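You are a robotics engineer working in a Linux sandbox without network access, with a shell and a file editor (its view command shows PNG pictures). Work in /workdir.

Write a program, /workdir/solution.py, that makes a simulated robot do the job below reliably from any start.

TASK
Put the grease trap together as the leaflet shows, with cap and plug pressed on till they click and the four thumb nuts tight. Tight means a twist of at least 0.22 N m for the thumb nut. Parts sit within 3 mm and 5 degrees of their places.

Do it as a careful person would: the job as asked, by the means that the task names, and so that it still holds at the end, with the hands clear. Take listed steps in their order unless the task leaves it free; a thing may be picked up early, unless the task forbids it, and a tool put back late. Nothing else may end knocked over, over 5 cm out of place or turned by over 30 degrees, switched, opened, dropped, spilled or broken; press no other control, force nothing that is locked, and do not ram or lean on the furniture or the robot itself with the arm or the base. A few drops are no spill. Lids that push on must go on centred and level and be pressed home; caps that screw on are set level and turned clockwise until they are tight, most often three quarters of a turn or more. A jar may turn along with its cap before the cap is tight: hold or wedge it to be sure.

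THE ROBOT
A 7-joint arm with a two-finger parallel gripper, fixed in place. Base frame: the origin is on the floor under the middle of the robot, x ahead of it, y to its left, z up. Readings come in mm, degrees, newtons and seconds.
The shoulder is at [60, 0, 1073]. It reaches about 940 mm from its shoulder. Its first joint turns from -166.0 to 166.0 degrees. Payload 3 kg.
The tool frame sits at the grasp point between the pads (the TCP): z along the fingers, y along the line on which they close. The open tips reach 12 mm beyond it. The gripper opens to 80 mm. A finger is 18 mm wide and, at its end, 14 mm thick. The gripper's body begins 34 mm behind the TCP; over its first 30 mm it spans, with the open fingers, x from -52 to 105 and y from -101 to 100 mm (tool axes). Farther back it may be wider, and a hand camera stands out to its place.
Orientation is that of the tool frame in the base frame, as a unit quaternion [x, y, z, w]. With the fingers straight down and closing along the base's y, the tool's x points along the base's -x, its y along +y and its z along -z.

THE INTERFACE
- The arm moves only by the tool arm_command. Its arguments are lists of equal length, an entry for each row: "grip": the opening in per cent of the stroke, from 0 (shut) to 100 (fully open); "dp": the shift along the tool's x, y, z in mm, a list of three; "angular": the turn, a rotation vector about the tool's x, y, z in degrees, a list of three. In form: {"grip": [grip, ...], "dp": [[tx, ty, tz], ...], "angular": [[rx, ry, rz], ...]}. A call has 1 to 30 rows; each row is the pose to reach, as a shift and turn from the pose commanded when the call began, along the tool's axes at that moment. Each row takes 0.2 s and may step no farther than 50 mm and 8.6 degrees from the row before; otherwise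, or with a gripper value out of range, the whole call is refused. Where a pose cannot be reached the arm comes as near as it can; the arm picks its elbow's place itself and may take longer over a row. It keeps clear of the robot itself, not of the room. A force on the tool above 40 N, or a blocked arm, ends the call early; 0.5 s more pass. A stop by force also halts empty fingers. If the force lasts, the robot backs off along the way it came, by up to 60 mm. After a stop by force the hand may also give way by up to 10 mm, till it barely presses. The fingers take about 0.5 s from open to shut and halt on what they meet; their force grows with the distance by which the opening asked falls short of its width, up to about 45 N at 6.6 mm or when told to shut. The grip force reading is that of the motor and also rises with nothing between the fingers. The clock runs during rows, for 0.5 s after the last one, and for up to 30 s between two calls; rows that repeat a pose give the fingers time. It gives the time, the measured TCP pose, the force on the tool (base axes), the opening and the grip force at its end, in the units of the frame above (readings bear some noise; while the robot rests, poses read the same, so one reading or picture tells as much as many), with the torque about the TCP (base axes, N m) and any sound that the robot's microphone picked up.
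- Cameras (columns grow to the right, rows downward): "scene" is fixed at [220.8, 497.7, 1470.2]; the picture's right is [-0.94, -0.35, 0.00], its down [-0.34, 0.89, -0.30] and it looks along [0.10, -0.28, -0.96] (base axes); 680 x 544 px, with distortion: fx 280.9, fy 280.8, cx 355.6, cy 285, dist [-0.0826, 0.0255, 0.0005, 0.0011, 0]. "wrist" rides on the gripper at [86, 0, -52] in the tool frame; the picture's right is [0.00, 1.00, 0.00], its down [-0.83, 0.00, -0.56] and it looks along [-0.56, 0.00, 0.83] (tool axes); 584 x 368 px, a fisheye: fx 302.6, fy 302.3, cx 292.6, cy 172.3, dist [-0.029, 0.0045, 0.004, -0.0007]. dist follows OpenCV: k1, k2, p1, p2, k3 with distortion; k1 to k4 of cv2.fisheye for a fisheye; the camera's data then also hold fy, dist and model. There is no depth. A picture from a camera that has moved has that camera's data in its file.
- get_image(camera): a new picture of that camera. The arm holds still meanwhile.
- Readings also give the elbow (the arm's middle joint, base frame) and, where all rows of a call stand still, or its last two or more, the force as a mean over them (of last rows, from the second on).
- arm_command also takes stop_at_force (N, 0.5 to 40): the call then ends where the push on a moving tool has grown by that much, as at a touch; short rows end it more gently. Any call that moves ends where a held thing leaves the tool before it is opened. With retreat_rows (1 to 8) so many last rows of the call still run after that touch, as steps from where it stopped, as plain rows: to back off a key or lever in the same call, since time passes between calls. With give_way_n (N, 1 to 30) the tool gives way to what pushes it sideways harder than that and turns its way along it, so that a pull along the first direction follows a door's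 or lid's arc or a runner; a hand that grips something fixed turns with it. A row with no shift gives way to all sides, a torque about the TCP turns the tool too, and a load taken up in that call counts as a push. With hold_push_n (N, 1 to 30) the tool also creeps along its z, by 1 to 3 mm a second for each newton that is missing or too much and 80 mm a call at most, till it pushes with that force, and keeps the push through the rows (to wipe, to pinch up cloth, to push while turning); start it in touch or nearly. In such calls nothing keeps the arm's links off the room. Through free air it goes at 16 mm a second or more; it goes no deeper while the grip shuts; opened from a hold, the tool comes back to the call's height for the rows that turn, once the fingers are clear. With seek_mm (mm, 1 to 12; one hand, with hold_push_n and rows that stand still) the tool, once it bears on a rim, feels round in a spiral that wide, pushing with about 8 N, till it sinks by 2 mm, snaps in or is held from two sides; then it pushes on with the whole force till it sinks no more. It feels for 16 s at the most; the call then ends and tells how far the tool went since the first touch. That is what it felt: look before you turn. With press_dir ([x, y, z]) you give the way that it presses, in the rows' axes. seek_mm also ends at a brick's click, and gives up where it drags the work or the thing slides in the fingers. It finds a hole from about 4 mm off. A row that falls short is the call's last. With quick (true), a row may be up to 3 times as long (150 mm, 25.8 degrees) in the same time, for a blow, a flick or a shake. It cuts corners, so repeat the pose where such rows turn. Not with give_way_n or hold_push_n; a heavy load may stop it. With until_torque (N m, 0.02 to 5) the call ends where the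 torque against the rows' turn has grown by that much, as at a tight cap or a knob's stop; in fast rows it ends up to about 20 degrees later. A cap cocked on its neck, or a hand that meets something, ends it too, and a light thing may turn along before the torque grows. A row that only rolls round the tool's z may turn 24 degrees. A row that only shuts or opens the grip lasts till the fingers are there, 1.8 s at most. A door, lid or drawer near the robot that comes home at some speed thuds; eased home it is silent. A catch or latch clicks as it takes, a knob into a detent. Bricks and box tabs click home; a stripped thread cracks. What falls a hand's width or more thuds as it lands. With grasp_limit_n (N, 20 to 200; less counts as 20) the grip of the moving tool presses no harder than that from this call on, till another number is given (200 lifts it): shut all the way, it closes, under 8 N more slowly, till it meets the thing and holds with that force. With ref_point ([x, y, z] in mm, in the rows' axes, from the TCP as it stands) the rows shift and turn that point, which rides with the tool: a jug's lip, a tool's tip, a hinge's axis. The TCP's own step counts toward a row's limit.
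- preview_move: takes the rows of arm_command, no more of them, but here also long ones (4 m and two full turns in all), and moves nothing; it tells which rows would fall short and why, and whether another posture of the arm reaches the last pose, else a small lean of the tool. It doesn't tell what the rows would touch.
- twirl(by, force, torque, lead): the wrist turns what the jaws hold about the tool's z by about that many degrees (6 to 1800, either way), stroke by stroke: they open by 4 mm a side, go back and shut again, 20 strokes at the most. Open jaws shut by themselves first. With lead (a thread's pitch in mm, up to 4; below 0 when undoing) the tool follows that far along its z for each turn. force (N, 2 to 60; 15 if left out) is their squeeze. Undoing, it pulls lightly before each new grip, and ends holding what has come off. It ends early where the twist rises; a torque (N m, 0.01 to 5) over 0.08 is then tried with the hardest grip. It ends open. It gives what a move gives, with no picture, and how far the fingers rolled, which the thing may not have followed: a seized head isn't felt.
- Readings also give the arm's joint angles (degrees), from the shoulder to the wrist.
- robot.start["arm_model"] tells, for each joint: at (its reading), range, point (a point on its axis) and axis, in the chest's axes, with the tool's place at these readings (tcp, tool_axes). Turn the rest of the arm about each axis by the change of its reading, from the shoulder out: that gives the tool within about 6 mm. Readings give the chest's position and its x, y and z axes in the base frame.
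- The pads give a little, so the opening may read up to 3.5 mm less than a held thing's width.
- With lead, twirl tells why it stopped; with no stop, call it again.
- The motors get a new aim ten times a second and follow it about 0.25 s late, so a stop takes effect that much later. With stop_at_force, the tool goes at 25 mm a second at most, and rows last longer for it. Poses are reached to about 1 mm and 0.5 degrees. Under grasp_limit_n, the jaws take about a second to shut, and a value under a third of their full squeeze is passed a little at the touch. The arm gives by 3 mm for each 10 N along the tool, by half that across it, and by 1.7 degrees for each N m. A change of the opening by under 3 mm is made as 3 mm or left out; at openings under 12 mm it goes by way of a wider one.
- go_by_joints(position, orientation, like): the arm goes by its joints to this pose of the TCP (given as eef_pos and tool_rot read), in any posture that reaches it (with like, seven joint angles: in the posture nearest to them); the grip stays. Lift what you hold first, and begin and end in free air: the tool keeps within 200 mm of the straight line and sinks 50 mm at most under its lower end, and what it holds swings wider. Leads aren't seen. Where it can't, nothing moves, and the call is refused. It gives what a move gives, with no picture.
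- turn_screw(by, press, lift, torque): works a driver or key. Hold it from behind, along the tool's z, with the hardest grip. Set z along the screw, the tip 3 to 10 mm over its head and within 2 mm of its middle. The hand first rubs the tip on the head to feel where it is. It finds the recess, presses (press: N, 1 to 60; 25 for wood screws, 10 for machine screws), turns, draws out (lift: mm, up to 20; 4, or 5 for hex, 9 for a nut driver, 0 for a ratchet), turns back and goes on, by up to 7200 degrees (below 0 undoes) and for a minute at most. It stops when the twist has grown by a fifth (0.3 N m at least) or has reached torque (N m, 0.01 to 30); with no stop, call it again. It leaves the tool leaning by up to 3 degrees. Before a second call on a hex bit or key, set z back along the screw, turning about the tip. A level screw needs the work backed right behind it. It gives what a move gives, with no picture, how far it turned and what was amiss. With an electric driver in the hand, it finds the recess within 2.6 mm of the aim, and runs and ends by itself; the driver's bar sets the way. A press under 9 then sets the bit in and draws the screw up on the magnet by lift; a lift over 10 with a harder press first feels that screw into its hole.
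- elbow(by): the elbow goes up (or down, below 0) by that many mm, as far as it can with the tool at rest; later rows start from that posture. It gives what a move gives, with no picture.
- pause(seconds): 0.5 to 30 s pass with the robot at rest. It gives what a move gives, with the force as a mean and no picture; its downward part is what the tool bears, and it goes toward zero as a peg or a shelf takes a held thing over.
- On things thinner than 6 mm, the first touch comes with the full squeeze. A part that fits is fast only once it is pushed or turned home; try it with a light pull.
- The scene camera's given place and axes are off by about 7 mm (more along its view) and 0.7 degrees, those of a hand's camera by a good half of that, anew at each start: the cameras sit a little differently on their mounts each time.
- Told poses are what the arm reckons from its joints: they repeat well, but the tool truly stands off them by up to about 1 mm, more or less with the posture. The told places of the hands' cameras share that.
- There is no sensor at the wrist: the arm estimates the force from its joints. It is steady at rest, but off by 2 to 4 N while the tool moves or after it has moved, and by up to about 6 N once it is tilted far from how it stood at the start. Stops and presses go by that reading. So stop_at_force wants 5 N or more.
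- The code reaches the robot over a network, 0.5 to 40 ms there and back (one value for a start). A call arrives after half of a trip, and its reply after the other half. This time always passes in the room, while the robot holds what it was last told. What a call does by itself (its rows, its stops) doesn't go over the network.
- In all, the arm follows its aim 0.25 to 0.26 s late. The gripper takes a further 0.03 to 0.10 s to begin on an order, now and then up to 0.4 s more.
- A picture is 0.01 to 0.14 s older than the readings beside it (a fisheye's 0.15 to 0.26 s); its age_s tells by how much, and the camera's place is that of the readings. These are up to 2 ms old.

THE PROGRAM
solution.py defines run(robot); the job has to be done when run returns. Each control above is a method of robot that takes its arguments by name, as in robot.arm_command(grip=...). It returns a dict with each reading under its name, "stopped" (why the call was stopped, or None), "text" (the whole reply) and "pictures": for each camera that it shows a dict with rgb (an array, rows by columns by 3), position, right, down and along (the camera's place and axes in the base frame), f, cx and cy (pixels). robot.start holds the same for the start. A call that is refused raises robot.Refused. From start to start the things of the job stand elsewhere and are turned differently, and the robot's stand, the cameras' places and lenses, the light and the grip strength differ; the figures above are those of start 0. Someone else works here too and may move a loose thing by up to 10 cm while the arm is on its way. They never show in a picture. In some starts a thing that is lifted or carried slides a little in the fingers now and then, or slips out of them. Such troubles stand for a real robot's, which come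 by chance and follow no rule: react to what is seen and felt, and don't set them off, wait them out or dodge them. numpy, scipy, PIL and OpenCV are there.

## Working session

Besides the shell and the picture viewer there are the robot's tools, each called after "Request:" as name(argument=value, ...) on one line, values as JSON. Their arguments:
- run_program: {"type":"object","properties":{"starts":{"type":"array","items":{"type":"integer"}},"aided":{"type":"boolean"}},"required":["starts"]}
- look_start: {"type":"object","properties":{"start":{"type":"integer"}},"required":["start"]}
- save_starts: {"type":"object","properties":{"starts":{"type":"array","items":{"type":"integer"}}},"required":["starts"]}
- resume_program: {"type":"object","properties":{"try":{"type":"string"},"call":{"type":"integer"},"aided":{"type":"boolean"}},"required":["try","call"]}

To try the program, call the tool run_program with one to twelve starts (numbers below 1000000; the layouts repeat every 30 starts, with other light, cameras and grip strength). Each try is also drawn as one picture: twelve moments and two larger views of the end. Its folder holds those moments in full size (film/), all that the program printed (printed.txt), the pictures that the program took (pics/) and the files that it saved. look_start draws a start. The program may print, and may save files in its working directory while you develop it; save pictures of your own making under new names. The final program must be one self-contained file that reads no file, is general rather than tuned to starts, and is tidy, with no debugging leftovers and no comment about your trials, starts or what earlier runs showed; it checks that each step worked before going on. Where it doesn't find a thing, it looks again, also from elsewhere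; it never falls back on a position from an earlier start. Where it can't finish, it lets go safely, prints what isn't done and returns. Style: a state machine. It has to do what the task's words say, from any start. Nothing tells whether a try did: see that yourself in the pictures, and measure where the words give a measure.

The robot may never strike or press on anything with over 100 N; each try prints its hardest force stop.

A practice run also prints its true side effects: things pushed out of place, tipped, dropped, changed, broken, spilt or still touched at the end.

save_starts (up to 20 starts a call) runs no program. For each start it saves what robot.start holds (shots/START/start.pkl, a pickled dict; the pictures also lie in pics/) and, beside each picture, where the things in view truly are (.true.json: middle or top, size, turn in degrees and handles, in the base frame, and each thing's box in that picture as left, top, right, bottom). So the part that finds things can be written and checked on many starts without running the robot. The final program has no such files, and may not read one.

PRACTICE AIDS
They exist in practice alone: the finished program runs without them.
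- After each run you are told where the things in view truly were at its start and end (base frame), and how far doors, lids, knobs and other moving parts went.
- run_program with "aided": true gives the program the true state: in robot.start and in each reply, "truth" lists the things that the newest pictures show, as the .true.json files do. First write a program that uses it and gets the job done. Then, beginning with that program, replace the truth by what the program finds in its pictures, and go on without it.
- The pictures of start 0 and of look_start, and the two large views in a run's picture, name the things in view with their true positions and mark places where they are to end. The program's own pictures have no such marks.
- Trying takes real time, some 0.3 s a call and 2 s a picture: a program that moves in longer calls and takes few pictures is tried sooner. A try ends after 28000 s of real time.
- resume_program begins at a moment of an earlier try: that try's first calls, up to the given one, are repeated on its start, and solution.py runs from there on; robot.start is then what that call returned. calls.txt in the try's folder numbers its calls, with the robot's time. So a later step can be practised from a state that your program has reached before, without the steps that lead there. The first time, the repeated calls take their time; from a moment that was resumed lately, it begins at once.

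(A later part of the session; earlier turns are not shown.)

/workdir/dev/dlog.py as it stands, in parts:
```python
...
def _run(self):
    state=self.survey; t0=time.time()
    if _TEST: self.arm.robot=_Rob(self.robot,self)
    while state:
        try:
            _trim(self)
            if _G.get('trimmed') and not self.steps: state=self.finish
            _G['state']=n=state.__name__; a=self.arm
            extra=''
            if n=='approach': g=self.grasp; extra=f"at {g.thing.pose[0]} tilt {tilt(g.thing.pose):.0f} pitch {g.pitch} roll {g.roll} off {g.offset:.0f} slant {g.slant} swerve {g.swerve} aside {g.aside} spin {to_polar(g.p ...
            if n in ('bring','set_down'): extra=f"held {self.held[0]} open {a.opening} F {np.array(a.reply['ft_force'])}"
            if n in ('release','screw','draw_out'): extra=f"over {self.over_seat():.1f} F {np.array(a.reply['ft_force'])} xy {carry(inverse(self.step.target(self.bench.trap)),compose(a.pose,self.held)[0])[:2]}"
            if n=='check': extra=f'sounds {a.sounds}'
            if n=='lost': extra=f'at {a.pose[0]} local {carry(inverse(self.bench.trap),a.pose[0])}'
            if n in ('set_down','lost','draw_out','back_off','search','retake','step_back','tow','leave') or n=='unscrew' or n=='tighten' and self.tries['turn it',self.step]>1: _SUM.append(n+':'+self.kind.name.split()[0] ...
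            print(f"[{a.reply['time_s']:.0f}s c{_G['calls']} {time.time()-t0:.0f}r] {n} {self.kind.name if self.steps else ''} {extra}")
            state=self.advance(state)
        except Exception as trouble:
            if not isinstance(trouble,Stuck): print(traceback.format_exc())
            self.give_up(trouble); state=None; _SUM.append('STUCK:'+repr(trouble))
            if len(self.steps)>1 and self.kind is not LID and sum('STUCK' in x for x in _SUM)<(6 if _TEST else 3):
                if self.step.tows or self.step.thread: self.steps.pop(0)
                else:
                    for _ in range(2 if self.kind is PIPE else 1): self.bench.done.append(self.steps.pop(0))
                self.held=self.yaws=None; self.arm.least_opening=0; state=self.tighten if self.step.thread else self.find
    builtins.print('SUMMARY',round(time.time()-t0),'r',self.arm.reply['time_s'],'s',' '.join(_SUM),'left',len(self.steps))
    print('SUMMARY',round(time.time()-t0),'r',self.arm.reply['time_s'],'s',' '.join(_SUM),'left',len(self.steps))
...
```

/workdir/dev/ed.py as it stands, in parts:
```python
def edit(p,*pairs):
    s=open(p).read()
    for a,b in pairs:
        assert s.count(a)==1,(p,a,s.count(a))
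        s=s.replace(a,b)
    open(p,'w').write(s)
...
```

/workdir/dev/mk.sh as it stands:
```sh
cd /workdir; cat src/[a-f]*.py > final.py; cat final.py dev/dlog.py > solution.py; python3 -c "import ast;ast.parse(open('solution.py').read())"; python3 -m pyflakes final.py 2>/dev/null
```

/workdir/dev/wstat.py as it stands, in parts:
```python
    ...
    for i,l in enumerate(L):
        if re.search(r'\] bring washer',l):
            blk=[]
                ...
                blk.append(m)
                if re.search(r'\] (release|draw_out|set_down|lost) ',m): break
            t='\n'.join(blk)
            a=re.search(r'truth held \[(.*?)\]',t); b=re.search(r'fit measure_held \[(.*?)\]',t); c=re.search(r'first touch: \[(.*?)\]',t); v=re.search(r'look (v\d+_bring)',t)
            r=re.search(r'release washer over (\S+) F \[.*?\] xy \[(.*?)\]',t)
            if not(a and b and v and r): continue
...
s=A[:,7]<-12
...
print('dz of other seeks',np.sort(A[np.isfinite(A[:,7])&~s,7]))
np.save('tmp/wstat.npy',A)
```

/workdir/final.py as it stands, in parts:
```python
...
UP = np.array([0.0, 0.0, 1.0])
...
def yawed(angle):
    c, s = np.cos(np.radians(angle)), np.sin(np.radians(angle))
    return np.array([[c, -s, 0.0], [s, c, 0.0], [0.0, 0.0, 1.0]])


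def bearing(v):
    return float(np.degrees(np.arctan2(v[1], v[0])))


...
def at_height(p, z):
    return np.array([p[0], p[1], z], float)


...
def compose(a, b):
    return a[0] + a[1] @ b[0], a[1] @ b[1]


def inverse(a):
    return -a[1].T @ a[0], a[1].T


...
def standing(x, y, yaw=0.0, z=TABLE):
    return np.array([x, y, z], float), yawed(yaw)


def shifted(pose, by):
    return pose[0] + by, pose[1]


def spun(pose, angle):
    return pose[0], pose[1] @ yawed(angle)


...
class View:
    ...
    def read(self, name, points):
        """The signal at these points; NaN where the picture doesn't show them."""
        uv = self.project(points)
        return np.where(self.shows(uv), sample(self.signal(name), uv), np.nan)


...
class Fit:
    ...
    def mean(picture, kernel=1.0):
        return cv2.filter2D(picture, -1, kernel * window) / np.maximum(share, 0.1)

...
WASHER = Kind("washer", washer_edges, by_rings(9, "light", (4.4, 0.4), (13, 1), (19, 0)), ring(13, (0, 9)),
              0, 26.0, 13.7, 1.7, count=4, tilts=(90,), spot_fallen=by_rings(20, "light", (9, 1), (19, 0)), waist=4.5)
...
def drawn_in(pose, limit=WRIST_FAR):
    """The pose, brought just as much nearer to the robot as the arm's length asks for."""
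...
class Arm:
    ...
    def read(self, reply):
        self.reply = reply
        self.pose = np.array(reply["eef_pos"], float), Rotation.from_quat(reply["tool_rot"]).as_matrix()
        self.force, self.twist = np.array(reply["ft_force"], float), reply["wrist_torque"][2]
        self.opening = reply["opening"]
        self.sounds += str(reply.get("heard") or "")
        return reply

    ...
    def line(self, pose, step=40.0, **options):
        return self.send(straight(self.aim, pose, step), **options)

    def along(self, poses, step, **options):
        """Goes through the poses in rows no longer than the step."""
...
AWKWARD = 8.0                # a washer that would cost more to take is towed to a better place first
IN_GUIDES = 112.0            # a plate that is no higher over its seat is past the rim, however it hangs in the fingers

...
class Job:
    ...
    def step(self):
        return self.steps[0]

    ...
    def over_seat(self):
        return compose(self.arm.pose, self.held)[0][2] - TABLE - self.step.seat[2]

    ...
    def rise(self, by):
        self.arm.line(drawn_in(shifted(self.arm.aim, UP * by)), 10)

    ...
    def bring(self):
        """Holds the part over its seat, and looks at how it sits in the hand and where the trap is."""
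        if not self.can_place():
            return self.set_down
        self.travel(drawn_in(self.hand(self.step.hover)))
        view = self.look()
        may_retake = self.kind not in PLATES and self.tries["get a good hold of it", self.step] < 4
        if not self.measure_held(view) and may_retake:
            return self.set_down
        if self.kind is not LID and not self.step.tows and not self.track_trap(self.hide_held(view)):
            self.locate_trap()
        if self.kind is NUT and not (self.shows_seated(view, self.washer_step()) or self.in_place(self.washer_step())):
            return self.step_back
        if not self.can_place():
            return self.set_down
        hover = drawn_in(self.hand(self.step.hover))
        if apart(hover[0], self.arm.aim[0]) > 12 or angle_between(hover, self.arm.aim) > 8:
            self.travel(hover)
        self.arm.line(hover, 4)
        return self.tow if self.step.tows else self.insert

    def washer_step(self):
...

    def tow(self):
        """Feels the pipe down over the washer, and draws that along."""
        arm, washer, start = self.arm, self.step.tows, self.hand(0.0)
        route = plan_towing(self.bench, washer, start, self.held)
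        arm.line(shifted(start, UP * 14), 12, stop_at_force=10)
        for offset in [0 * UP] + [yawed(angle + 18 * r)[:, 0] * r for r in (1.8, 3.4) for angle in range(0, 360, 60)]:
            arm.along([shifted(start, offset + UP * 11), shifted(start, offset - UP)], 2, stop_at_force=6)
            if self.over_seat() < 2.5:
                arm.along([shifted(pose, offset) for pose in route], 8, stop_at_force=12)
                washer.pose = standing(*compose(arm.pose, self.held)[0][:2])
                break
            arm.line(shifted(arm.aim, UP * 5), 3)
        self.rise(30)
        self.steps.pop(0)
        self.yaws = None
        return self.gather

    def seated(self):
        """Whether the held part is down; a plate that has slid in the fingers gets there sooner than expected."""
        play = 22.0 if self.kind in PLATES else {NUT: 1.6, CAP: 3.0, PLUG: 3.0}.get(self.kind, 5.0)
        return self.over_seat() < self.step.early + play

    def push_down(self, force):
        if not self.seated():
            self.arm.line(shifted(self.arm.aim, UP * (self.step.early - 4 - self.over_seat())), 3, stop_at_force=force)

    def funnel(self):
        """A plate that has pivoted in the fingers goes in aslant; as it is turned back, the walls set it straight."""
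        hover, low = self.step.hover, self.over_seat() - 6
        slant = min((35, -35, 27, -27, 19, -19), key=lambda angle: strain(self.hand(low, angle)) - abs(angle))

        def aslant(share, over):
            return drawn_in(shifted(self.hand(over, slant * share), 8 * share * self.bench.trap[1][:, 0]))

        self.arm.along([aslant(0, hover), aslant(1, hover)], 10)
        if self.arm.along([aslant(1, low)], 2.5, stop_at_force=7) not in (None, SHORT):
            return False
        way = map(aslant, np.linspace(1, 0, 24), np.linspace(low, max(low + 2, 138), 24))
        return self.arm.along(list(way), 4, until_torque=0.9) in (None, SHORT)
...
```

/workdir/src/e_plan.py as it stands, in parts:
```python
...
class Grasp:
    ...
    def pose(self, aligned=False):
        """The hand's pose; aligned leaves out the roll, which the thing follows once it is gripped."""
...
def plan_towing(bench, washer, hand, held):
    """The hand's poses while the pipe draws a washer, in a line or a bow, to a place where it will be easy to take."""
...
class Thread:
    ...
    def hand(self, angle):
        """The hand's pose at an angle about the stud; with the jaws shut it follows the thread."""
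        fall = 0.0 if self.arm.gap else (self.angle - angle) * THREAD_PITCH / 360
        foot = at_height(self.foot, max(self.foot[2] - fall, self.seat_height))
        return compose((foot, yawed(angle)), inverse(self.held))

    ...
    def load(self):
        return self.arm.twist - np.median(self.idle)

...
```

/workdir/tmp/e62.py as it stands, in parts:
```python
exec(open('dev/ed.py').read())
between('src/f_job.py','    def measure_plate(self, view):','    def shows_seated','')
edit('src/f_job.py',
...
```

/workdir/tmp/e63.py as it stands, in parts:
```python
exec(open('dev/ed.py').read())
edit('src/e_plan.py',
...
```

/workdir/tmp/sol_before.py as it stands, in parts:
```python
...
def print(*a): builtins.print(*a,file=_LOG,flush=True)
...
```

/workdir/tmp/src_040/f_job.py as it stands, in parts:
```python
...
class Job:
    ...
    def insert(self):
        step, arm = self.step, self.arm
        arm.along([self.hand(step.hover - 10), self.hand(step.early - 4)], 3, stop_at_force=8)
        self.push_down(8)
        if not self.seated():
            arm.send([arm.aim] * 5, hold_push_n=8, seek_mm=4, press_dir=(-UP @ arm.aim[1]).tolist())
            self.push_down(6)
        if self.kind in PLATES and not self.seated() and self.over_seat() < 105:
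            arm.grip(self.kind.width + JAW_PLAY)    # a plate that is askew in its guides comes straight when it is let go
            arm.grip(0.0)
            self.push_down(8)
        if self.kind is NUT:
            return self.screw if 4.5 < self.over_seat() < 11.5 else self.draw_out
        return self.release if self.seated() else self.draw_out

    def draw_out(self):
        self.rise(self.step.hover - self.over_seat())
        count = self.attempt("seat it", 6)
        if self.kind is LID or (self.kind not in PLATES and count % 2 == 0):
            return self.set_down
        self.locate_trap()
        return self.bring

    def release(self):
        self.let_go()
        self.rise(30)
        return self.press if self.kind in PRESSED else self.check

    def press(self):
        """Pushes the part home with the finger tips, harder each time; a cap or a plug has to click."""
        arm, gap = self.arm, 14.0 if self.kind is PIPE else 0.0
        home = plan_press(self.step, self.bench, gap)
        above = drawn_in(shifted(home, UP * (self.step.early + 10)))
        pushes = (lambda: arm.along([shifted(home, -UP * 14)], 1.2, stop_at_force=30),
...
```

```bash
cd /workdir && python3 - <<'E'
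import numpy as np
A=np.load('tmp/wstat.npy'); s=A[:,7]<-12
np.set_printoptions(precision=1,suppress=True,linewidth=200)
B=A[s][:,[8,9,7,0,1,10]]
B=B[np.argsort(B[:,2])]
for i in range(0,len(B),4): print(' | '.join(' '.join('%5.1f'%v for v in r) for r in B[i:i+4]))
E
sed -e 's/bring washer/bring thumb/; s/release washer over/screw thumb nut over/; s/(release|draw_out/(screw|draw_out/; s/<-12/<-1.0/; s/wstat.npy/nstat.npy/' dev/wstat.py > tmp/nstat.py; python3 tmp/nstat.py
```

```text
 -2.2  -2.1 -19.1   1.1   1.1   0.2 |  -1.9  -1.9 -19.1   0.3  -0.4   0.2 |  -2.6  -1.6 -19.0   0.1   0.1   4.2 |  -3.4   0.2 -19.0   0.5  -0.4   4.3
 -0.5   0.4 -18.9   1.6   0.4  15.9 |  -3.1  -1.3 -18.6   2.5  -0.1   8.2 |  -1.3   0.2 -18.4   0.3  -0.1   0.2 |  -2.6   0.1 -18.3   1.4  -0.1   0.2
  0.1   0.9 -17.9   1.1  -0.3   0.3 |  -1.3  -0.6 -17.9  -0.0   0.2   7.9 |  -0.9   0.3 -17.9   0.5   0.8   0.1 |  -1.2  -0.6 -17.8   0.9  -0.2  12.1
 -1.5  -0.2 -17.7   0.1   0.5  16.2 |  -0.6   0.5 -17.7  -0.3   0.6   0.1 |  -1.9   0.2 -17.7  -0.4  -0.3   0.3 |  -1.1  -0.1 -17.7   1.1  -0.1  12.1
 -1.1  -0.1 -17.7   0.2   0.4  12.0 |  -1.3   0.1 -17.6   0.2  -0.2  11.8 |  -1.7   0.2 -17.6   0.4  -0.2   0.3 |  -0.9  -0.2 -17.6   0.8   0.4   8.0
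 -0.9   0.8 -17.6   0.8   0.6   0.1 |  -0.6  -0.1 -17.5   0.2   0.3  12.1 |  -0.5   0.5 -17.5   0.6  -0.4   0.0 |  -1.1  -0.0 -17.5   0.4  -0.3   0.2
 -1.2  -0.4 -17.5   0.8   0.1  15.9 |  -1.5   0.2 -17.5   0.9   0.0   0.1 |  -1.5   0.1 -17.4  -0.4   0.5   0.2 |  -0.8   0.0 -17.4   0.7  -0.5   7.9
 -0.8  -0.5 -17.4   1.3  -1.1  12.0 |  -0.8  -0.1 -17.4   0.4   0.2  19.7 |  -1.1   0.1 -17.4   1.3  -0.2   0.1 |  -0.6   0.2 -17.3  -0.4  -0.4  15.9
 -2.8  -0.5 -17.3   2.2   0.1  24.1 |  -1.6   0.4 -17.3  -0.0  -0.2   0.1 |  -1.1  -0.4 -17.3   0.2  -0.7   0.1 |  -0.7   0.2 -17.3   1.2  -0.4   0.3
 -1.4   0.0 -17.3  -0.6   0.1   7.9 |  -0.9   0.1 -17.2  -0.5   0.1  12.1 |  -1.4   0.2 -17.2   0.2  -0.3   7.9 |  -0.3   0.4 -17.2   1.2   0.0   0.0
 -0.5  -0.4 -17.2   0.8   0.6   0.1 |  -1.3   0.2 -17.2   1.0  -0.1  11.9 |  -1.7  -0.2 -17.2   0.2  -0.5   3.9 |  -1.2   0.7 -17.2  -0.0  -0.5   0.2
 -1.1   0.7 -17.2  -0.6  -0.7   8.0 |  -1.0   0.4 -17.2   0.9  -0.1   0.3 |  -1.3   0.4 -17.1   1.2  -1.1  16.2 |  -1.2   0.4 -16.8   0.4   0.2   0.2
 -1.2   0.5 -16.7  -0.2  -0.2   4.0 |  -1.1   0.0 -16.3   0.1  -0.2   0.1 |  -1.4   0.6 -16.2   0.6  -0.1   0.2 |  -2.2  -0.5 -16.1   1.3   0.4   7.9
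133
mean [ 0.16 -0.08 13.1   1.22 -0.27  0.32 -0.54 -0.56 -0.26 -0.04  4.13  8.13]
sd [0.66 0.42 0.34 0.59 0.36 1.43 1.17 0.78 1.37 1.37 5.44 0.68]
caught 9 mean [ 0.66 -0.28 13.14  1.67 -0.11  0.92 -1.37 -1.68 -1.21 -0.52 11.54  8.17] sd [0.68 0.29 0.36 0.38 0.33 2.46 1.77 0.44 2.19 2.32 6.11 0.51]
free mean [ 0.12 -0.07 13.1   1.18 -0.28] [0.64 0.42 0.34 0.59 0.36]
corr truth x, fit x 0.39896432786164115 y 0.14646982324908034
corr went(held) vs truth -0.6802322838861015 0.3304225213583506 vs fit -0.7466368350050766
radius [2.47 3.05 3.58 4.55 5.07 5.3 ]
dz of other seeks [-0.9 -0.8 -0.3 -0.2 -0.1 -0.1  0.   0.   0.   0.   0.   0.   0.   0.   0.   0.   0.   0.   0.   0.   0.   0. ]/workdir/tmp/nstat.py:22: RuntimeWarning: invalid value encountered in arccos
  rows.append([*num(a.group(1))[:3],*num(b.group(1))[:2],*went,*(H.T@went)[:2],np.degrees(np.arccos(-R[2,2])),float(r.group(1))])
```

```bash
cd /workdir && sed -i 's/,float(r.group(1))\])/,float(r.group(1)),np.degrees(np.arctan2(H[1,0],H[0,0])-np.arctan2(P["p"][1],P["p"][0]-60)),np.hypot(P["p"][1],P["p"][0]-60)])/' dev/wstat.py && python3 dev/wstat.py >/dev/null; python3 - <<'E'
import numpy as np
A=np.load('/workdir/tmp/wstat.npy'); s=A[:,7]<-12
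sp=(A[:,12]+180)%360-180
print(np.histogram(sp,[-180,-90,-45,-20,20,45,90,180])[0],np.histogram(sp[s],[-180,-90,-45,-20,20,45,90,180])[0])
for r,q in zip(A[s],sp[s]):
    if abs(q)>30: print('spin %4.0f went held %5.1f %5.1f  dz %5.1f truth %4.1f'%(q,r[8],r[9],r[7],r[0]))
for lo,hi in((-9,0),(0,.5),(.5,1),(1,1.5),(1.5,9)):
    m=(A[:,3]>=lo)&(A[:,3]<hi); print('fit',lo,hi,m.sum(),s[m].mean().round(2),A[m&s,8].mean().round(1))
for lo,hi in((0,2),(2,10),(10,30)):
    m=(A[:,10]>=lo)&(A[:,10]<hi); print('pitch',lo,hi,m.sum(),s[m].mean().round(2),A[m,0].mean().round(2),A[m,3].mean().round(2))
for lo,hi in((0,500),(500,600),(600,700),(700,900)):
    m=(A[:,13]>=lo)&(A[:,13]<hi); print('radius',lo,hi,m.sum(),s[m].mean().round(2))
E
```

```text
[  0   0   2 177   0   0   2] [ 0  0  2 50  0  0  0]
fit -9 0 37 0.16 -1.6
fit 0 0.5 71 0.23 -1.1
fit 0.5 1 26 0.31 -1.2
fit 1 1.5 22 0.32 -1.5
fit 1.5 9 25 0.6 -1.4
pitch 0 2 108 0.23 0.36 0.28
pitch 2 10 38 0.32 0.51 0.64
pitch 10 30 35 0.43 0.53 1.29
radius 0 500 8 0.38
radius 500 600 51 0.18
radius 600 700 39 0.41
radius 700 900 83 0.29
```

```bash
cd /workdir && python3 - <<'E'
exec(open('dev/ed.py').read())
edit('src/f_job.py',
("""IN_GUIDES = 112.0 ""","""WASHER_LEAD = 0.7            # a washer sits about this much farther ahead in the fingers than its pictures tell
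IN_GUIDES = 112.0 """),
("""        self.arm.line(hover, 4)
        return self.tow if self.step.tows else self.insert
""","""        self.arm.line(hover, 4)
        return self.tow if self.step.tows else self.feed if self.kind is WASHER else self.insert
"""),
("""    def tow(self):
        \"\"\"Feels the pipe down over the washer, and draws that along.\"\"\"
        arm, washer, start = self.arm, self.step.tows, self.hand(0.0)
        route = plan_towing(self.bench, washer, start, self.held)
        arm.line(shifted(start, UP * 14), 12, stop_at_force=10)
        for offset in [0 * UP] + [yawed(angle + 18 * r)[:, 0] * r for r in (1.8, 3.4) for angle in range(0, 360, 60)]:
            arm.along([shifted(start, offset + UP * 11), shifted(start, offset - UP)], 2, stop_at_force=6)
            if self.over_seat() < 2.5:
                arm.along([shifted(pose, offset) for pose in route], 8, stop_at_force=12)
                washer.pose = standing(*compose(arm.pose, self.held)[0][:2])
                break
            arm.line(shifted(arm.aim, UP * 5), 3)
        self.rise(30)
""","""    def probe(self, end, clear, past, spread):
        \"\"\"Lowers the part from a clear height, ever wider round a pose, till it sinks past another; gives the shift.\"\"\"
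        for count in range(16):
            shift = yawed(bearing(end[1][:, 0]) + 137.5 * (count - 2))[:, 0] * spread * np.sqrt(count)
            self.arm.along([shifted(end, shift + UP * clear), shifted(end, shift)], 2, stop_at_force=6)
            if self.arm.pose[0][2] < end[0][2] + past:
                return shift
            self.arm.line(shifted(self.arm.aim, UP * 4), 3)
        return None

    def tow(self):
        \"\"\"Feels the pipe down over the washer, and draws that along.\"\"\"
        arm, washer, start = self.arm, self.step.tows, self.hand(0.0)
        route = plan_towing(self.bench, washer, start, self.held)
        arm.line(shifted(start, UP * 14), 12, stop_at_force=10)
        shift = self.probe(shifted(start, -UP), 12.0, 3.5, 1.0)
        if shift is not None:
            arm.along([shifted(pose, shift) for pose in route], 8, stop_at_force=12)
            washer.pose = standing(*compose(arm.pose, self.held)[0][:2])
        self.rise(30)
"""),
("""        if not self.seated():
            return self.draw_out
        return self.settle if self.kind is WASHER else self.release

    def settle(self):
        \"\"\"Feels for the ten corners of a washer's rim; turns one to 45 degrees on the lid, where it lies firmly.\"\"\"
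        arm, washer = self.arm, shifted(compose(self.arm.pose, self.held), UP * 0.5)
        angles, widths = np.array([13.5, 4.5, -4.5, -13.5]), []

        def swing(angle):
            return arm.line(drawn_in(compose(spun(washer, angle), inverse(self.held))), stop_at_force=12)

        swing(0.0)
        for angle in angles:
""","""        return self.release if self.seated() else self.draw_out

    def feed(self):
        \"\"\"Feels a washer down its stud, to just over the lid: a knock on that may throw the other washers off.\"\"\"
        end = shifted(self.hand(1.3), WASHER_LEAD * at_height(self.arm.aim[1][:, 0], 0.0))
        shift = self.probe(end, 20.5, 12.0, 0.8)
        if shift is not None and self.over_seat() > 2.5:
            self.arm.line(shifted(end, shift), 2, stop_at_force=14)
        return self.settle if self.seated() else self.draw_out

    def settle(self):
        \"\"\"Feels for the ten corners of a washer's rim; turns one to 45 degrees on the lid, where it lies firmly.\"\"\"
        arm, washer = self.arm, shifted(compose(self.arm.pose, self.held), UP * (0.8 - self.over_seat()))
        angles, widths = np.array([13.5, 4.5, -4.5, -13.5]), []

        def swing(angle):
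            return arm.line(drawn_in(compose(spun(washer, angle), inverse(self.held))), stop_at_force=12)

        for angle in angles:
"""))
edit('dev/dlog.py',("if n in ('release','screw','draw_out')","if n in ('release','screw','draw_out','settle')"))
E
sh dev/mk.sh; python3 dev/lint.py; awk 'length>120' final.py; grep -n "def hand_at" -A8 src/e_plan.py; grep -n "WASHER = " -B1 -A3 src/c_find.py
```

```text
undefined set()
unused set()
lines 2156 long 0
310:def hand_at(step, trap, held, yaw, over=0.0):
311-    """The hand's pose when the part is so far over its seat, tilted no more than the arm's length asks for."""
312-    place, axes = shifted(step.target(trap, yaw), UP * over)
313-    for lean in np.arange(0.0, step.lean + 0.1, 0.5):
314-        pose = compose((place, turn(-lean * yawed(azimuth(place))[:, 1]) @ axes), inverse(held))
315-        if wrist_distance(pose) < WRIST_FAR - 3:
316-            break
317-    return pose
318-
270-           np.vstack([fence(LID_X, LID_Y, (LID_TOP,)), fence(39, 8, (20, 33))]), 360, 16.0, 23.0, 7.0, 12.0)
271:WASHER = Kind("washer", washer_edges, by_rings(9, "light", (4.4, 0.4), (13, 1), (19, 0)), ring(13, (0, 9)),
272-              0, 26.0, 13.7, 1.7, count=4, tilts=(90,), spot_fallen=by_rings(20, "light", (9, 1), (19, 0)), waist=4.5)
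273-NUT = knob("thumb nut", Drum(0, 13.6, 8.2, "yellow"), Drum(13.6, 26, 17, "black", 6, 3.4), "black", 36.0, 23.0, 2.0, 4)
274-PRESSED = PIPE, CAP, PLUG
```

```bash
cd /workdir && echo "_TEST.update(only=('lid','washer','washer','washer','washer'))" >> solution.py; tail -2 solution.py
```

```text
Job.attempt=_attempt2
_TEST.update(only=('lid','washer','washer','washer','washer'))
```

Request:
run_program(starts=[255,259,260,261,262,263], aided=true)

```text
start 255: the program ran to its end; ended at 361 s after 197 calls; force stops 0; side effects: none; picture: runs/062_start255/film.png
truly, at the start (base frame, mm): grease trap middle [495.0, 573.0, 828.0], turned -46.0 degrees; screen plate middle [756.0, 460.0, 817.0], turned -13.0 degrees; weir plate middle [739.0, 386.0, 817.0], turned -13.0 degrees; scum plate middle [747.0, 423.0, 817.0], turned -13.0 degrees; strainer basket middle [649.0, 283.0, 779.0], turned 41.0 degrees; dip pipe middle [608.0, 134.0, 799.0], turned -30.0 degrees; trap lid middle [211.0, 753.0, 756.0], turned -134.0 degrees; nylon washer middle [489.0, 374.0, 744.0], turned 127.0 degrees; nylon washer middle [602.0, 222.0, 744.0], turned -53.0 degrees; nylon washer middle [495.0, 260.0, 744.0], turned -85.0 degrees; nylon washer middle [408.0, 308.0, 744.0], turned 136.0 degrees; pipe cap middle [700.0, 171.0, 753.0], turned 48.0 degrees; sampling plug middle [529.0, 199.0, 752.0], turned -73.0 degrees; thumb nut middle [287.0, 498.0, 753.0], turned 151.0 degrees; thumb nut middle [261.0, 566.0, 753.0], turned -137.0 degrees; thumb nut middle [345.0, 440.0, 753.0], turned -27.0 degrees
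truly, at the end (base frame, mm): grease trap middle [495.0, 573.0, 828.0], turned -46.0 degrees; screen plate middle [756.0, 460.0, 817.0], turned -13.0 degrees; weir plate middle [739.0, 386.0, 817.0], turned -13.0 degrees; scum plate middle [747.0, 423.0, 817.0], turned -13.0 degrees; strainer basket middle [649.0, 283.0, 779.0], turned 41.0 degrees; dip pipe middle [608.0, 134.0, 799.0], turned -30.0 degrees; trap lid middle [495.0, 573.0, 909.0], turned -46.0 degrees; nylon washer middle [622.0, 584.0, 902.0], turned 161.0 degrees; nylon washer middle [369.0, 562.0, 902.0], turned -20.0 degrees; nylon washer middle [481.0, 447.0, 902.0], turned -54.0 degrees; nylon washer middle [509.0, 698.0, 902.0], turned 145.0 degrees; pipe cap middle [700.0, 171.0, 753.0], turned 48.0 degrees; sampling plug middle [529.0, 199.0, 752.0], turned -73.0 degrees; thumb nut middle [287.0, 498.0, 753.0], turned 151.0 degrees; thumb nut middle [261.0, 566.0, 753.0], turned -137.0 degrees; thumb nut middle [345.0, 440.0, 753.0], turned -27.0 degrees
SUMMARY 351 r 360.5 s  left 0

start 259: the program ran to its end; ended at 356 s after 204 calls; force stops 0; side effects: none; picture: runs/062_start259/film.png
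truly, at the start (base frame, mm): grease trap middle [256.0, 646.0, 828.0], turned -45.0 degrees; screen plate middle [553.0, 457.0, 817.0], turned -48.0 degrees; weir plate middle [497.0, 406.0, 817.0], turned -48.0 degrees; scum plate middle [525.0, 431.0, 817.0], turned -48.0 degrees; strainer basket middle [415.0, 339.0, 779.0], turned 50.0 degrees; dip pipe middle [383.0, 246.0, 799.0], turned -168.0 degrees; trap lid middle [10.0, 836.0, 756.0], turned 50.0 degrees; nylon washer middle [286.0, 380.0, 744.0], turned 109.0 degrees; nylon washer middle [243.0, 443.0, 744.0], turned 91.0 degrees; nylon washer middle [168.0, 406.0, 744.0], turned 53.0 degrees; nylon washer middle [240.0, 333.0, 744.0], turned -34.0 degrees; pipe cap middle [617.0, 319.0, 753.0], turned -140.0 degrees; sampling plug middle [613.0, 661.0, 752.0], turned -58.0 degrees; thumb nut middle [62.0, 598.0, 753.0], turned -161.0 degrees; thumb nut middle [-6.0, 581.0, 753.0], turned 41.0 degrees; thumb nut middle [91.0, 520.0, 753.0], turned 13.0 degrees
truly, at the end (base frame, mm): grease trap middle [256.0, 646.0, 828.0], turned -45.0 degrees; screen plate middle [553.0, 457.0, 817.0], turned -48.0 degrees; weir plate middle [497.0, 406.0, 817.0], turned -48.0 degrees; scum plate middle [525.0, 431.0, 817.0], turned -48.0 degrees; strainer basket middle [415.0, 339.0, 779.0], turned 50.0 degrees; dip pipe middle [383.0, 246.0, 799.0], turned -168.0 degrees; trap lid middle [255.0, 645.0, 909.0], turned -45.0 degrees; nylon washer middle [382.0, 658.0, 902.0], turned 160.0 degrees; nylon washer middle [130.0, 634.0, 902.0], turned 105.0 degrees; nylon washer middle [243.0, 520.0, 902.0], turned 54.0 degrees; nylon washer middle [269.0, 772.0, 902.0], turned -18.0 degrees; pipe cap middle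 [617.0, 319.0, 753.0], turned -140.0 degrees; sampling plug middle [613.0, 661.0, 752.0], turned -58.0 degrees; thumb nut middle [62.0, 598.0, 753.0], turned -161.0 degrees; thumb nut middle [-6.0, 581.0, 753.0], turned 41.0 degrees; thumb nut middle [91.0, 520.0, 753.0], turned 13.0 degrees
SUMMARY 341 r 355.9 s  left 0

start 260: the program ran to its end; ended at 357 s after 196 calls; force stops 0; side effects: none; picture: runs/062_start260/film.png
truly, at the start (base frame, mm): grease trap middle [500.0, 563.0, 828.0], turned -45.0 degrees; screen plate middle [787.0, 414.0, 817.0], turned -75.0 degrees; weir plate middle [714.0, 394.0, 817.0], turned -75.0 degrees; scum plate middle [751.0, 404.0, 817.0], turned -75.0 degrees; strainer basket middle [644.0, 271.0, 779.0], turned 41.0 degrees; dip pipe middle [623.0, 158.0, 799.0], turned 167.0 degrees; trap lid middle [175.0, 822.0, 756.0], turned -134.0 degrees; nylon washer middle [343.0, 475.0, 744.0], turned 49.0 degrees; nylon washer middle [320.0, 430.0, 744.0], turned 131.0 degrees; nylon washer middle [448.0, 353.0, 744.0], turned 161.0 degrees; nylon washer middle [699.0, 142.0, 744.0], turned -44.0 degrees; pipe cap middle [548.0, 214.0, 753.0], turned -107.0 degrees; sampling plug middle [479.0, 258.0, 752.0], turned -49.0 degrees; thumb nut middle [511.0, 318.0, 753.0], turned -165.0 degrees; thumb nut middle [294.0, 510.0, 753.0], turned 175.0 degrees; thumb nut middle [204.0, 537.0, 753.0], turned 99.0 degrees
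truly, at the end (base frame, mm): grease trap middle [500.0, 563.0, 828.0], turned -45.0 degrees; screen plate middle [787.0, 414.0, 817.0], turned -75.0 degrees; weir plate middle [714.0, 394.0, 817.0], turned -75.0 degrees; scum plate middle [751.0, 404.0, 817.0], turned -75.0 degrees; strainer basket middle [644.0, 271.0, 779.0], turned 41.0 degrees; dip pipe middle [623.0, 158.0, 799.0], turned 167.0 degrees; trap lid middle [499.0, 564.0, 909.0], turned -45.0 degrees; nylon washer middle [374.0, 551.0, 902.0], turned 108.0 degrees; nylon washer middle [486.0, 437.0, 902.0], turned 125.0 degrees; nylon washer middle [513.0, 690.0, 902.0], turned 179.0 degrees; nylon washer middle [626.0, 575.0, 902.0], turned -108.0 degrees; pipe cap middle [548.0, 214.0, 753.0], turned -107.0 degrees; sampling plug middle [479.0, 258.0, 752.0], turned -49.0 degrees; thumb nut middle [511.0, 318.0, 753.0], turned -165.0 degrees; thumb nut middle [294.0, 510.0, 753.0], turned 175.0 degrees; thumb nut middle [204.0, 537.0, 753.0], turned 99.0 degrees
SUMMARY 345 r 356.6 s  left 0

start 261: the program ran to its end; ended at 372 s after 214 calls; force stops 0; side effects: none; picture: runs/062_start261/film.png
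truly, at the start (base frame, mm): grease trap middle [354.0, 566.0, 828.0], turned -45.0 degrees; screen plate middle [665.0, 477.0, 817.0], turned -15.0 degrees; weir plate middle [645.0, 403.0, 817.0], turned -15.0 degrees; scum plate middle [655.0, 440.0, 817.0], turned -15.0 degrees; strainer basket middle [516.0, 359.0, 779.0], turned 39.0 degrees; dip pipe middle [540.0, 158.0, 799.0], turned 58.0 degrees; trap lid middle [37.0, 781.0, 756.0], turned -46.0 degrees; nylon washer middle [427.0, 290.0, 744.0], turned -59.0 degrees; nylon washer middle [251.0, 372.0, 744.0], turned -116.0 degrees; nylon washer middle [260.0, 442.0, 744.0], turned -9.0 degrees; nylon washer middle [579.0, 75.0, 744.0], turned -49.0 degrees; pipe cap middle [397.0, 235.0, 753.0], turned -58.0 degrees; sampling plug middle [626.0, 190.0, 752.0], turned 134.0 degrees; thumb nut middle [99.0, 563.0, 753.0], turned -178.0 degrees; thumb nut middle [133.0, 504.0, 753.0], turned 106.0 degrees; thumb nut middle [175.0, 429.0, 753.0], turned 126.0 degrees
truly, at the end (base frame, mm): grease trap middle [354.0, 566.0, 828.0], turned -45.0 degrees; screen plate middle [665.0, 477.0, 817.0], turned -15.0 degrees; weir plate middle [645.0, 403.0, 817.0], turned -15.0 degrees; scum plate middle [655.0, 440.0, 817.0], turned -15.0 degrees; strainer basket middle [516.0, 359.0, 779.0], turned 39.0 degrees; dip pipe middle [540.0, 158.0, 799.0], turned 58.0 degrees; trap lid middle [354.0, 567.0, 909.0], turned -45.0 degrees; nylon washer middle [366.0, 692.0, 902.0], turned -18.0 degrees; nylon washer middle [341.0, 440.0, 902.0], turned -71.0 degrees; nylon washer middle [228.0, 553.0, 902.0], turned 37.0 degrees; nylon washer middle [480.0, 578.0, 902.0], turned 36.0 degrees; pipe cap middle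 [397.0, 235.0, 753.0], turned -58.0 degrees; sampling plug middle [626.0, 190.0, 752.0], turned 134.0 degrees; thumb nut middle [99.0, 563.0, 753.0], turned -178.0 degrees; thumb nut middle [133.0, 504.0, 753.0], turned 106.0 degrees; thumb nut middle [175.0, 429.0, 753.0], turned 126.0 degrees
SUMMARY 376 r 372.3 s  left 0

start 262: the program ran to its end; ended at 817 s after 379 calls; force stops 0; side effects: none; picture: runs/062_start262/film.png
truly, at the start (base frame, mm): grease trap middle [410.0, 581.0, 828.0], turned -45.0 degrees; screen plate middle [674.0, 410.0, 817.0], turned -45.0 degrees; weir plate middle [620.0, 356.0, 817.0], turned -45.0 degrees; scum plate middle [647.0, 383.0, 817.0], turned -45.0 degrees; strainer basket middle [569.0, 295.0, 779.0], turned 45.0 degrees; dip pipe middle [560.0, 99.0, 799.0], turned 133.0 degrees; trap lid middle [111.0, 770.0, 756.0], turned -139.0 degrees; nylon washer middle [363.0, 408.0, 744.0], turned -57.0 degrees; nylon washer middle [348.0, 313.0, 744.0], turned 119.0 degrees; nylon washer middle [668.0, 198.0, 744.0], turned -79.0 degrees; nylon washer middle [670.0, 588.0, 744.0], turned 76.0 degrees; pipe cap middle [476.0, 243.0, 753.0], turned 126.0 degrees; sampling plug middle [393.0, 356.0, 752.0], turned -4.0 degrees; thumb nut middle [170.0, 494.0, 753.0], turned -35.0 degrees; thumb nut middle [240.0, 520.0, 753.0], turned 13.0 degrees; thumb nut middle [297.0, 431.0, 753.0], turned -101.0 degrees
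truly, at the end (base frame, mm): grease trap middle [410.0, 580.0, 828.0], turned -45.0 degrees; screen plate middle [674.0, 410.0, 817.0], turned -45.0 degrees; weir plate middle [620.0, 356.0, 817.0], turned -45.0 degrees; scum plate middle [647.0, 383.0, 817.0], turned -45.0 degrees; strainer basket middle [569.0, 295.0, 779.0], turned 45.0 degrees; dip pipe middle [560.0, 99.0, 799.0], turned 133.0 degrees; trap lid middle [411.0, 581.0, 909.0], turned -45.0 degrees; nylon washer middle [536.0, 593.0, 902.0], turned -75.0 degrees; nylon washer middle [423.0, 707.0, 902.0], turned 144.0 degrees; nylon washer middle [397.0, 455.0, 902.0], turned -108.0 degrees; nylon washer middle [670.0, 588.0, 744.0], turned 76.0 degrees; pipe cap middle [476.0, 243.0, 753.0], turned 126.0 degrees; sampling plug middle [393.0, 356.0, 752.0], turned -4.0 degrees; thumb nut middle [170.0, 494.0, 753.0], turned -35.0 degrees; thumb nut middle [240.0, 520.0, 753.0], turned 13.0 degrees; thumb nut middle [297.0, 431.0, 753.0], turned -101.0 degrees
SUMMARY 812 r 816.7 s back_off:washer back_off:washer back_off:washer back_off:washer search:washer back_off:washer search:washer search:washer STUCK:Stuck('30 attempts to find it have failed') left 1

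start 263: the program ran to its end; ended at 379 s after 205 calls; force stops 0; side effects: none; picture: runs/062_start263/film.png
truly, at the start (base frame, mm): grease trap middle [484.0, 289.0, 828.0], turned -46.0 degrees; screen plate middle [807.0, 143.0, 817.0], turned -35.0 degrees; weir plate middle [763.0, 81.0, 817.0], turned -35.0 degrees; scum plate middle [785.0, 112.0, 817.0], turned -35.0 degrees; strainer basket middle [620.0, -1.0, 779.0], turned 41.0 degrees; dip pipe middle [503.0, 55.0, 799.0], turned -53.0 degrees; trap lid middle [193.0, 521.0, 756.0], turned -16.0 degrees; nylon washer middle [643.0, 159.0, 744.0], turned -70.0 degrees; nylon washer middle [409.0, 57.0, 744.0], turned -147.0 degrees; nylon washer middle [727.0, 254.0, 744.0], turned -155.0 degrees; nylon washer middle [546.0, -52.0, 744.0], turned -57.0 degrees; pipe cap middle [622.0, -131.0, 753.0], turned -101.0 degrees; sampling plug middle [366.0, 187.0, 752.0], turned 145.0 degrees; thumb nut middle [261.0, 201.0, 753.0], turned 156.0 degrees; thumb nut middle [294.0, 262.0, 753.0], turned -156.0 degrees; thumb nut middle [400.0, 134.0, 753.0], turned 41.0 degrees
truly, at the end (base frame, mm): grease trap middle [483.0, 289.0, 828.0], turned -46.0 degrees; screen plate middle [807.0, 143.0, 817.0], turned -35.0 degrees; weir plate middle [763.0, 81.0, 817.0], turned -35.0 degrees; scum plate middle [786.0, 109.0, 818.0], turned -35.0 degrees; strainer basket middle [620.0, -1.0, 779.0], turned 41.0 degrees; dip pipe middle [503.0, 55.0, 799.0], turned -53.0 degrees; trap lid middle [482.0, 289.0, 909.0], turned -46.0 degrees; nylon washer middle [468.0, 164.0, 902.0], turned -146.0 degrees; nylon washer middle [609.0, 300.0, 902.0], turned -130.0 degrees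; nylon washer middle [498.0, 415.0, 902.0], turned -144.0 degrees; nylon washer middle [357.0, 279.0, 902.0], turned -57.0 degrees; pipe cap middle [622.0, -131.0, 753.0], turned -101.0 degrees; sampling plug middle [366.0, 187.0, 752.0], turned 145.0 degrees; thumb nut middle [261.0, 201.0, 753.0], turned 156.0 degrees; thumb nut middle [294.0, 262.0, 753.0], turned -156.0 degrees; thumb nut middle [400.0, 134.0, 753.0], turned 41.0 degrees
SUMMARY 380 r 379.3 s back_off:washer left 0
```

```bash
cd /workdir && for d in runs/062_*; do grep -h -A12 "\] feed washer" $d/log.txt | awk '/\] feed/{n=0;s="";on=1} on&&/>>/{n++; match($0,/\[[^]]*\]/); s=s" "substr($0,RSTART,RLENGTH)} on&&/\] (settle|draw_out)/{print n, s, $0; on=0}' | cut -c1-200; done; grep -h "heard" runs/062_*/log.txt | cut -c1-150 | head
```

```text
0  [157s c73 160r] settle washer over 1.2 F [ 0.  -0.6  1. ] xy [ 0.3 -0.5]
0  [218s c109 212r] settle washer over 1.5 F [ 0.4 -1.   0.7] xy [ 0.4 -0.7]
0  [282s c146 277r] settle washer over 1.7 F [ 0.2  1.1 -0.8] xy [ 0.4 -1.2]
0  [342s c179 332r] settle washer over 1.9 F [ 0.5 -0.4 -0.2] xy [ 0.6 -0.4]
0  [161s c81 162r] settle washer over 1.1 F [-1.6 -0.1  1.9] xy [ 0.2 -0. ]
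0  [216s c114 215r] settle washer over 1.1 F [-1.5  0.   1.1] xy [ 0.1 -0.2]
0  [281s c153 273r] settle washer over 1.5 F [-0.6 -0.8  1.6] xy [ 0.1 -0.3]
0  [338s c186 323r] settle washer over 1.5 F [-0.9 -0.4  1.7] xy [ 0.2 -0.6]
0  [160s c76 166r] settle washer over 1.3 F [-1.1 -0.8 -0.5] xy [ 0.3 -0.3]
0  [220s c112 218r] settle washer over 1.5 F [-0.4  1.6  1.4] xy [ 0.3 -0.6]
0  [276s c145 272r] settle washer over 1.3 F [ 0.3  1.3 -0.4] xy [ 0.4 -0.3]
0  [337s c178 329r] settle washer over 0.8 F [-0.1  0.1  0.4] xy [ 0.5 -0.7]
0  [160s c80 167r] settle washer over 1.2 F [-1.2  1.  -1. ] xy [ 0.2 -0.9]
0  [226s c120 229r] settle washer over 0.8 F [-1.1  0.5 -0.3] xy [ 0.6 -1.8]
0  [288s c156 299r] settle washer over 1.1 F [ 0.   0.9 -0.2] xy [ 0.2 -0.6]
0  [354s c196 362r] settle washer over 1.6 F [0.1 0.3 0.8] xy [ 1.8 -1.5]
0  [155s c73 160r] settle washer over 1.8 F [0.2 0.3 2. ] xy [-0.1 -0.7]
0  [215s c109 215r] settle washer over 1.6 F [0.3 3.8 0.9] xy [-0.5 -0.6]
0  [276s c146 287r] settle washer over 1.3 F [-1.4  2.4  0.8] xy [-0.6 -1.6]
0  [146s c70 144r] settle washer over 1.5 F [-0.9  0.4  0.9] xy [ 0.1 -0.7]
0  [209s c109 202r] settle washer over 1.5 F [-1.1  0.5  1. ] xy [ 0.1 -0.7]
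0  [270s c145 265r] settle washer over 2.3 F [ 2.5 -0.2  0.9] xy [0.6 0.3]
0  [361s c187 362r] settle washer over 0.8 F [ 0.9 -0.1  1.2] xy [-0.5 -0.1]
```

```bash
cd /workdir && grep -h ">>" runs/062_*/log.txt | cut -c1-170 | head -20; grep -h -A8 "\] feed washer" runs/062_start261/log.txt | cut -c1-150 | sed -n 10,40p
```

```text
      >> 400.1 [673.9 590.8 788.4] [ 0.3  0.4 -1.8] open 37.7 ['the forearm leant on something, up to 46 N', 'hardest press of base, trunk or arm so far: 46 N', 'stopped 
      >> 403.0 [669.9 588.4 958.5] [ 1.6  0.2 -1.2] open 37.7 ['the forearm leant on something, up to 7 N', 'hardest press of base, trunk or arm so far: 46 N']
      >> 406.6 [ 708.8  188.  1040. ] [ 0.7  0.8 -0.1] open 37.7 ['hardest press of base, trunk or arm so far: 46 N']
      >> 410.6 [ 794.3  139.2 1039.6] [-0.5  2.6 -0.5] open 37.7 ['hardest press of base, trunk or arm so far: 46 N']
      >> 417.5 [ 781.5  112.7 1039.7] [0.  2.  0.9] open 37.7 ['hardest press of base, trunk or arm so far: 46 N']
      >> 420.8 [ 603.5   84.8 1039.6] [1.3 1.9 0. ] open 37.7 ['hardest press of base, trunk or arm so far: 46 N']
      >> 424.8 [ 386.1   50.5 1040.2] [1.8 0.5 0.4] open 37.7 ['hardest press of base, trunk or arm so far: 46 N']
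      >> 429.5 [ 516.   370.4 1040. ] [ 2.1  0.1 -0.7] open 37.7 ['hardest press of base, trunk or arm so far: 46 N']
      >> 433.5 [ 614.7  360.2 1039.9] [ 0.1  1.4 -0.3] open 37.7 ['hardest press of base, trunk or arm so far: 46 N']
      >> 441.0 [ 611.4  279.5 1039.9] [-0.2  1.3  0.3] open 37.7 ['hardest press of base, trunk or arm so far: 46 N']
      >> 445.0 [ 705.7  249.  1039.5] [-0.9  1.5  0.3] open 37.7 ['hardest press of base, trunk or arm so far: 46 N']
      >> 452.7 [ 813.9  168.9 1039.7] [ 0.8  2.6 -0.9] open 37.7 ['hardest press of base, trunk or arm so far: 46 N']
      >> 456.7 [ 825.3  106.5 1039.2] [ 1.5  1.8 -1.4] open 37.7 ['hardest press of base, trunk or arm so far: 46 N']
      >> 462.9 [894.6 189.  964.7] [ 0.   0.  -0.2] open 37.7 ['hardest press of base, trunk or arm so far: 46 N']
      >> 470.0 [896.1 190.1 816.4] [-0.9  0.3  8.8] open 37.7 ['hardest press of base, trunk or arm so far: 46 N']
      >> 472.8 [895.  189.  964.5] [ 1.2  1.1 -1.7] open 37.7 ['hardest press of base, trunk or arm so far: 46 N']
      >> 476.5 [ 799.3  225.4 1039.5] [ 2.7  0.3 -0.6] open 37.7 ['hardest press of base, trunk or arm so far: 46 N']
      >> 481.1 [ 822.6  124.  1039.9] [1.1 0.9 0.2] open 37.7 ['hardest press of base, trunk or arm so far: 46 N']
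      >> 486.8 [ 640.5  -31.6 1039.6] [1.7 0.8 0.3] open 37.7 ['hardest press of base, trunk or arm so far: 46 N']
      >> 490.8 [ 706.9 -105.5 1040.1] [1.4 1.3 0.4] open 37.7 ['hardest press of base, trunk or arm so far: 46 N']
--
[216s c115 216r] feed washer 
[226s c120 229r] settle washer over 0.8 F [-1.1  0.5 -0.3] xy [ 0.6 -1.8]
      feel 24.8 F [-0.5  0.3 -0.9] head 170.9 aim 170.8
      feel 24.4 F [ 0.4 -0.7  1.2] head 162.1 aim 161.8
      feel 24.1 F [-0.7  1.9 -1.4] head 152.9 aim 152.8
      feel 24.6 F [-0.1  1.4  0.5] head 144.1 aim 143.8
[238s c133 241r] release washer over 0.7 F [-1.3  2.2 -0.4] xy [ 0.2 -1.8]
[240s c136 245r] check washer sounds 
    look v027_check [ 326.   415.3 1009.4] spin 0 err [-0.3 -0.9 -0.6] q3 0.5
--
[284s c155 294r] feed washer 
[288s c156 299r] settle washer over 1.1 F [ 0.   0.9 -0.2] xy [ 0.2 -0.6]
      feel 24.8 F [ 0.5  1.  -0.2] head 167.4 aim 167.5
      feel 24.3 F [-0.9  0.2 -0.6] head 158.4 aim 158.5
      feel 23.8 F [ 0.8  1.7 -0.9] head 149.6 aim 149.5
      feel 24.4 F [-0.8  1.7 -0.6] head 140.6 aim 140.5
[300s c169 310r] release washer over 1.1 F [-1.   1.7  0. ] xy [ 0.2 -0.6]
[303s c172 313r] check washer sounds 
    look v032_check [ 463.5  555.8 1010.2] spin -0 err [ 0.2 -0.2  0.2] q3 15.2
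--
[344s c191 347r] feed washer 
[354s c196 362r] settle washer over 1.6 F [0.1 0.3 0.8] xy [ 1.8 -1.5]
      feel 24.0 F [ 0.8  1.  -1. ] head -173.4 aim -173.3
      feel 24.8 F [1.3 1.1 0.6] head 177.5 aim 177.7
      feel 24.8 F [-0.1  0.8  1.3] head 168.5 aim 168.7
      feel 23.9 F [-0.3  0.4  1.6] head 159.5 aim 159.7
[365s c209 371r] release washer over 1.0 F [-0.5  0.5 -0.4] xy [ 1.9 -1.5]
[368s c212 373r] check washer sounds 
    look v037_check [ 219.1  525.3 1009.9] spin -0 err [0. 0. 0.] q3 5.0
```

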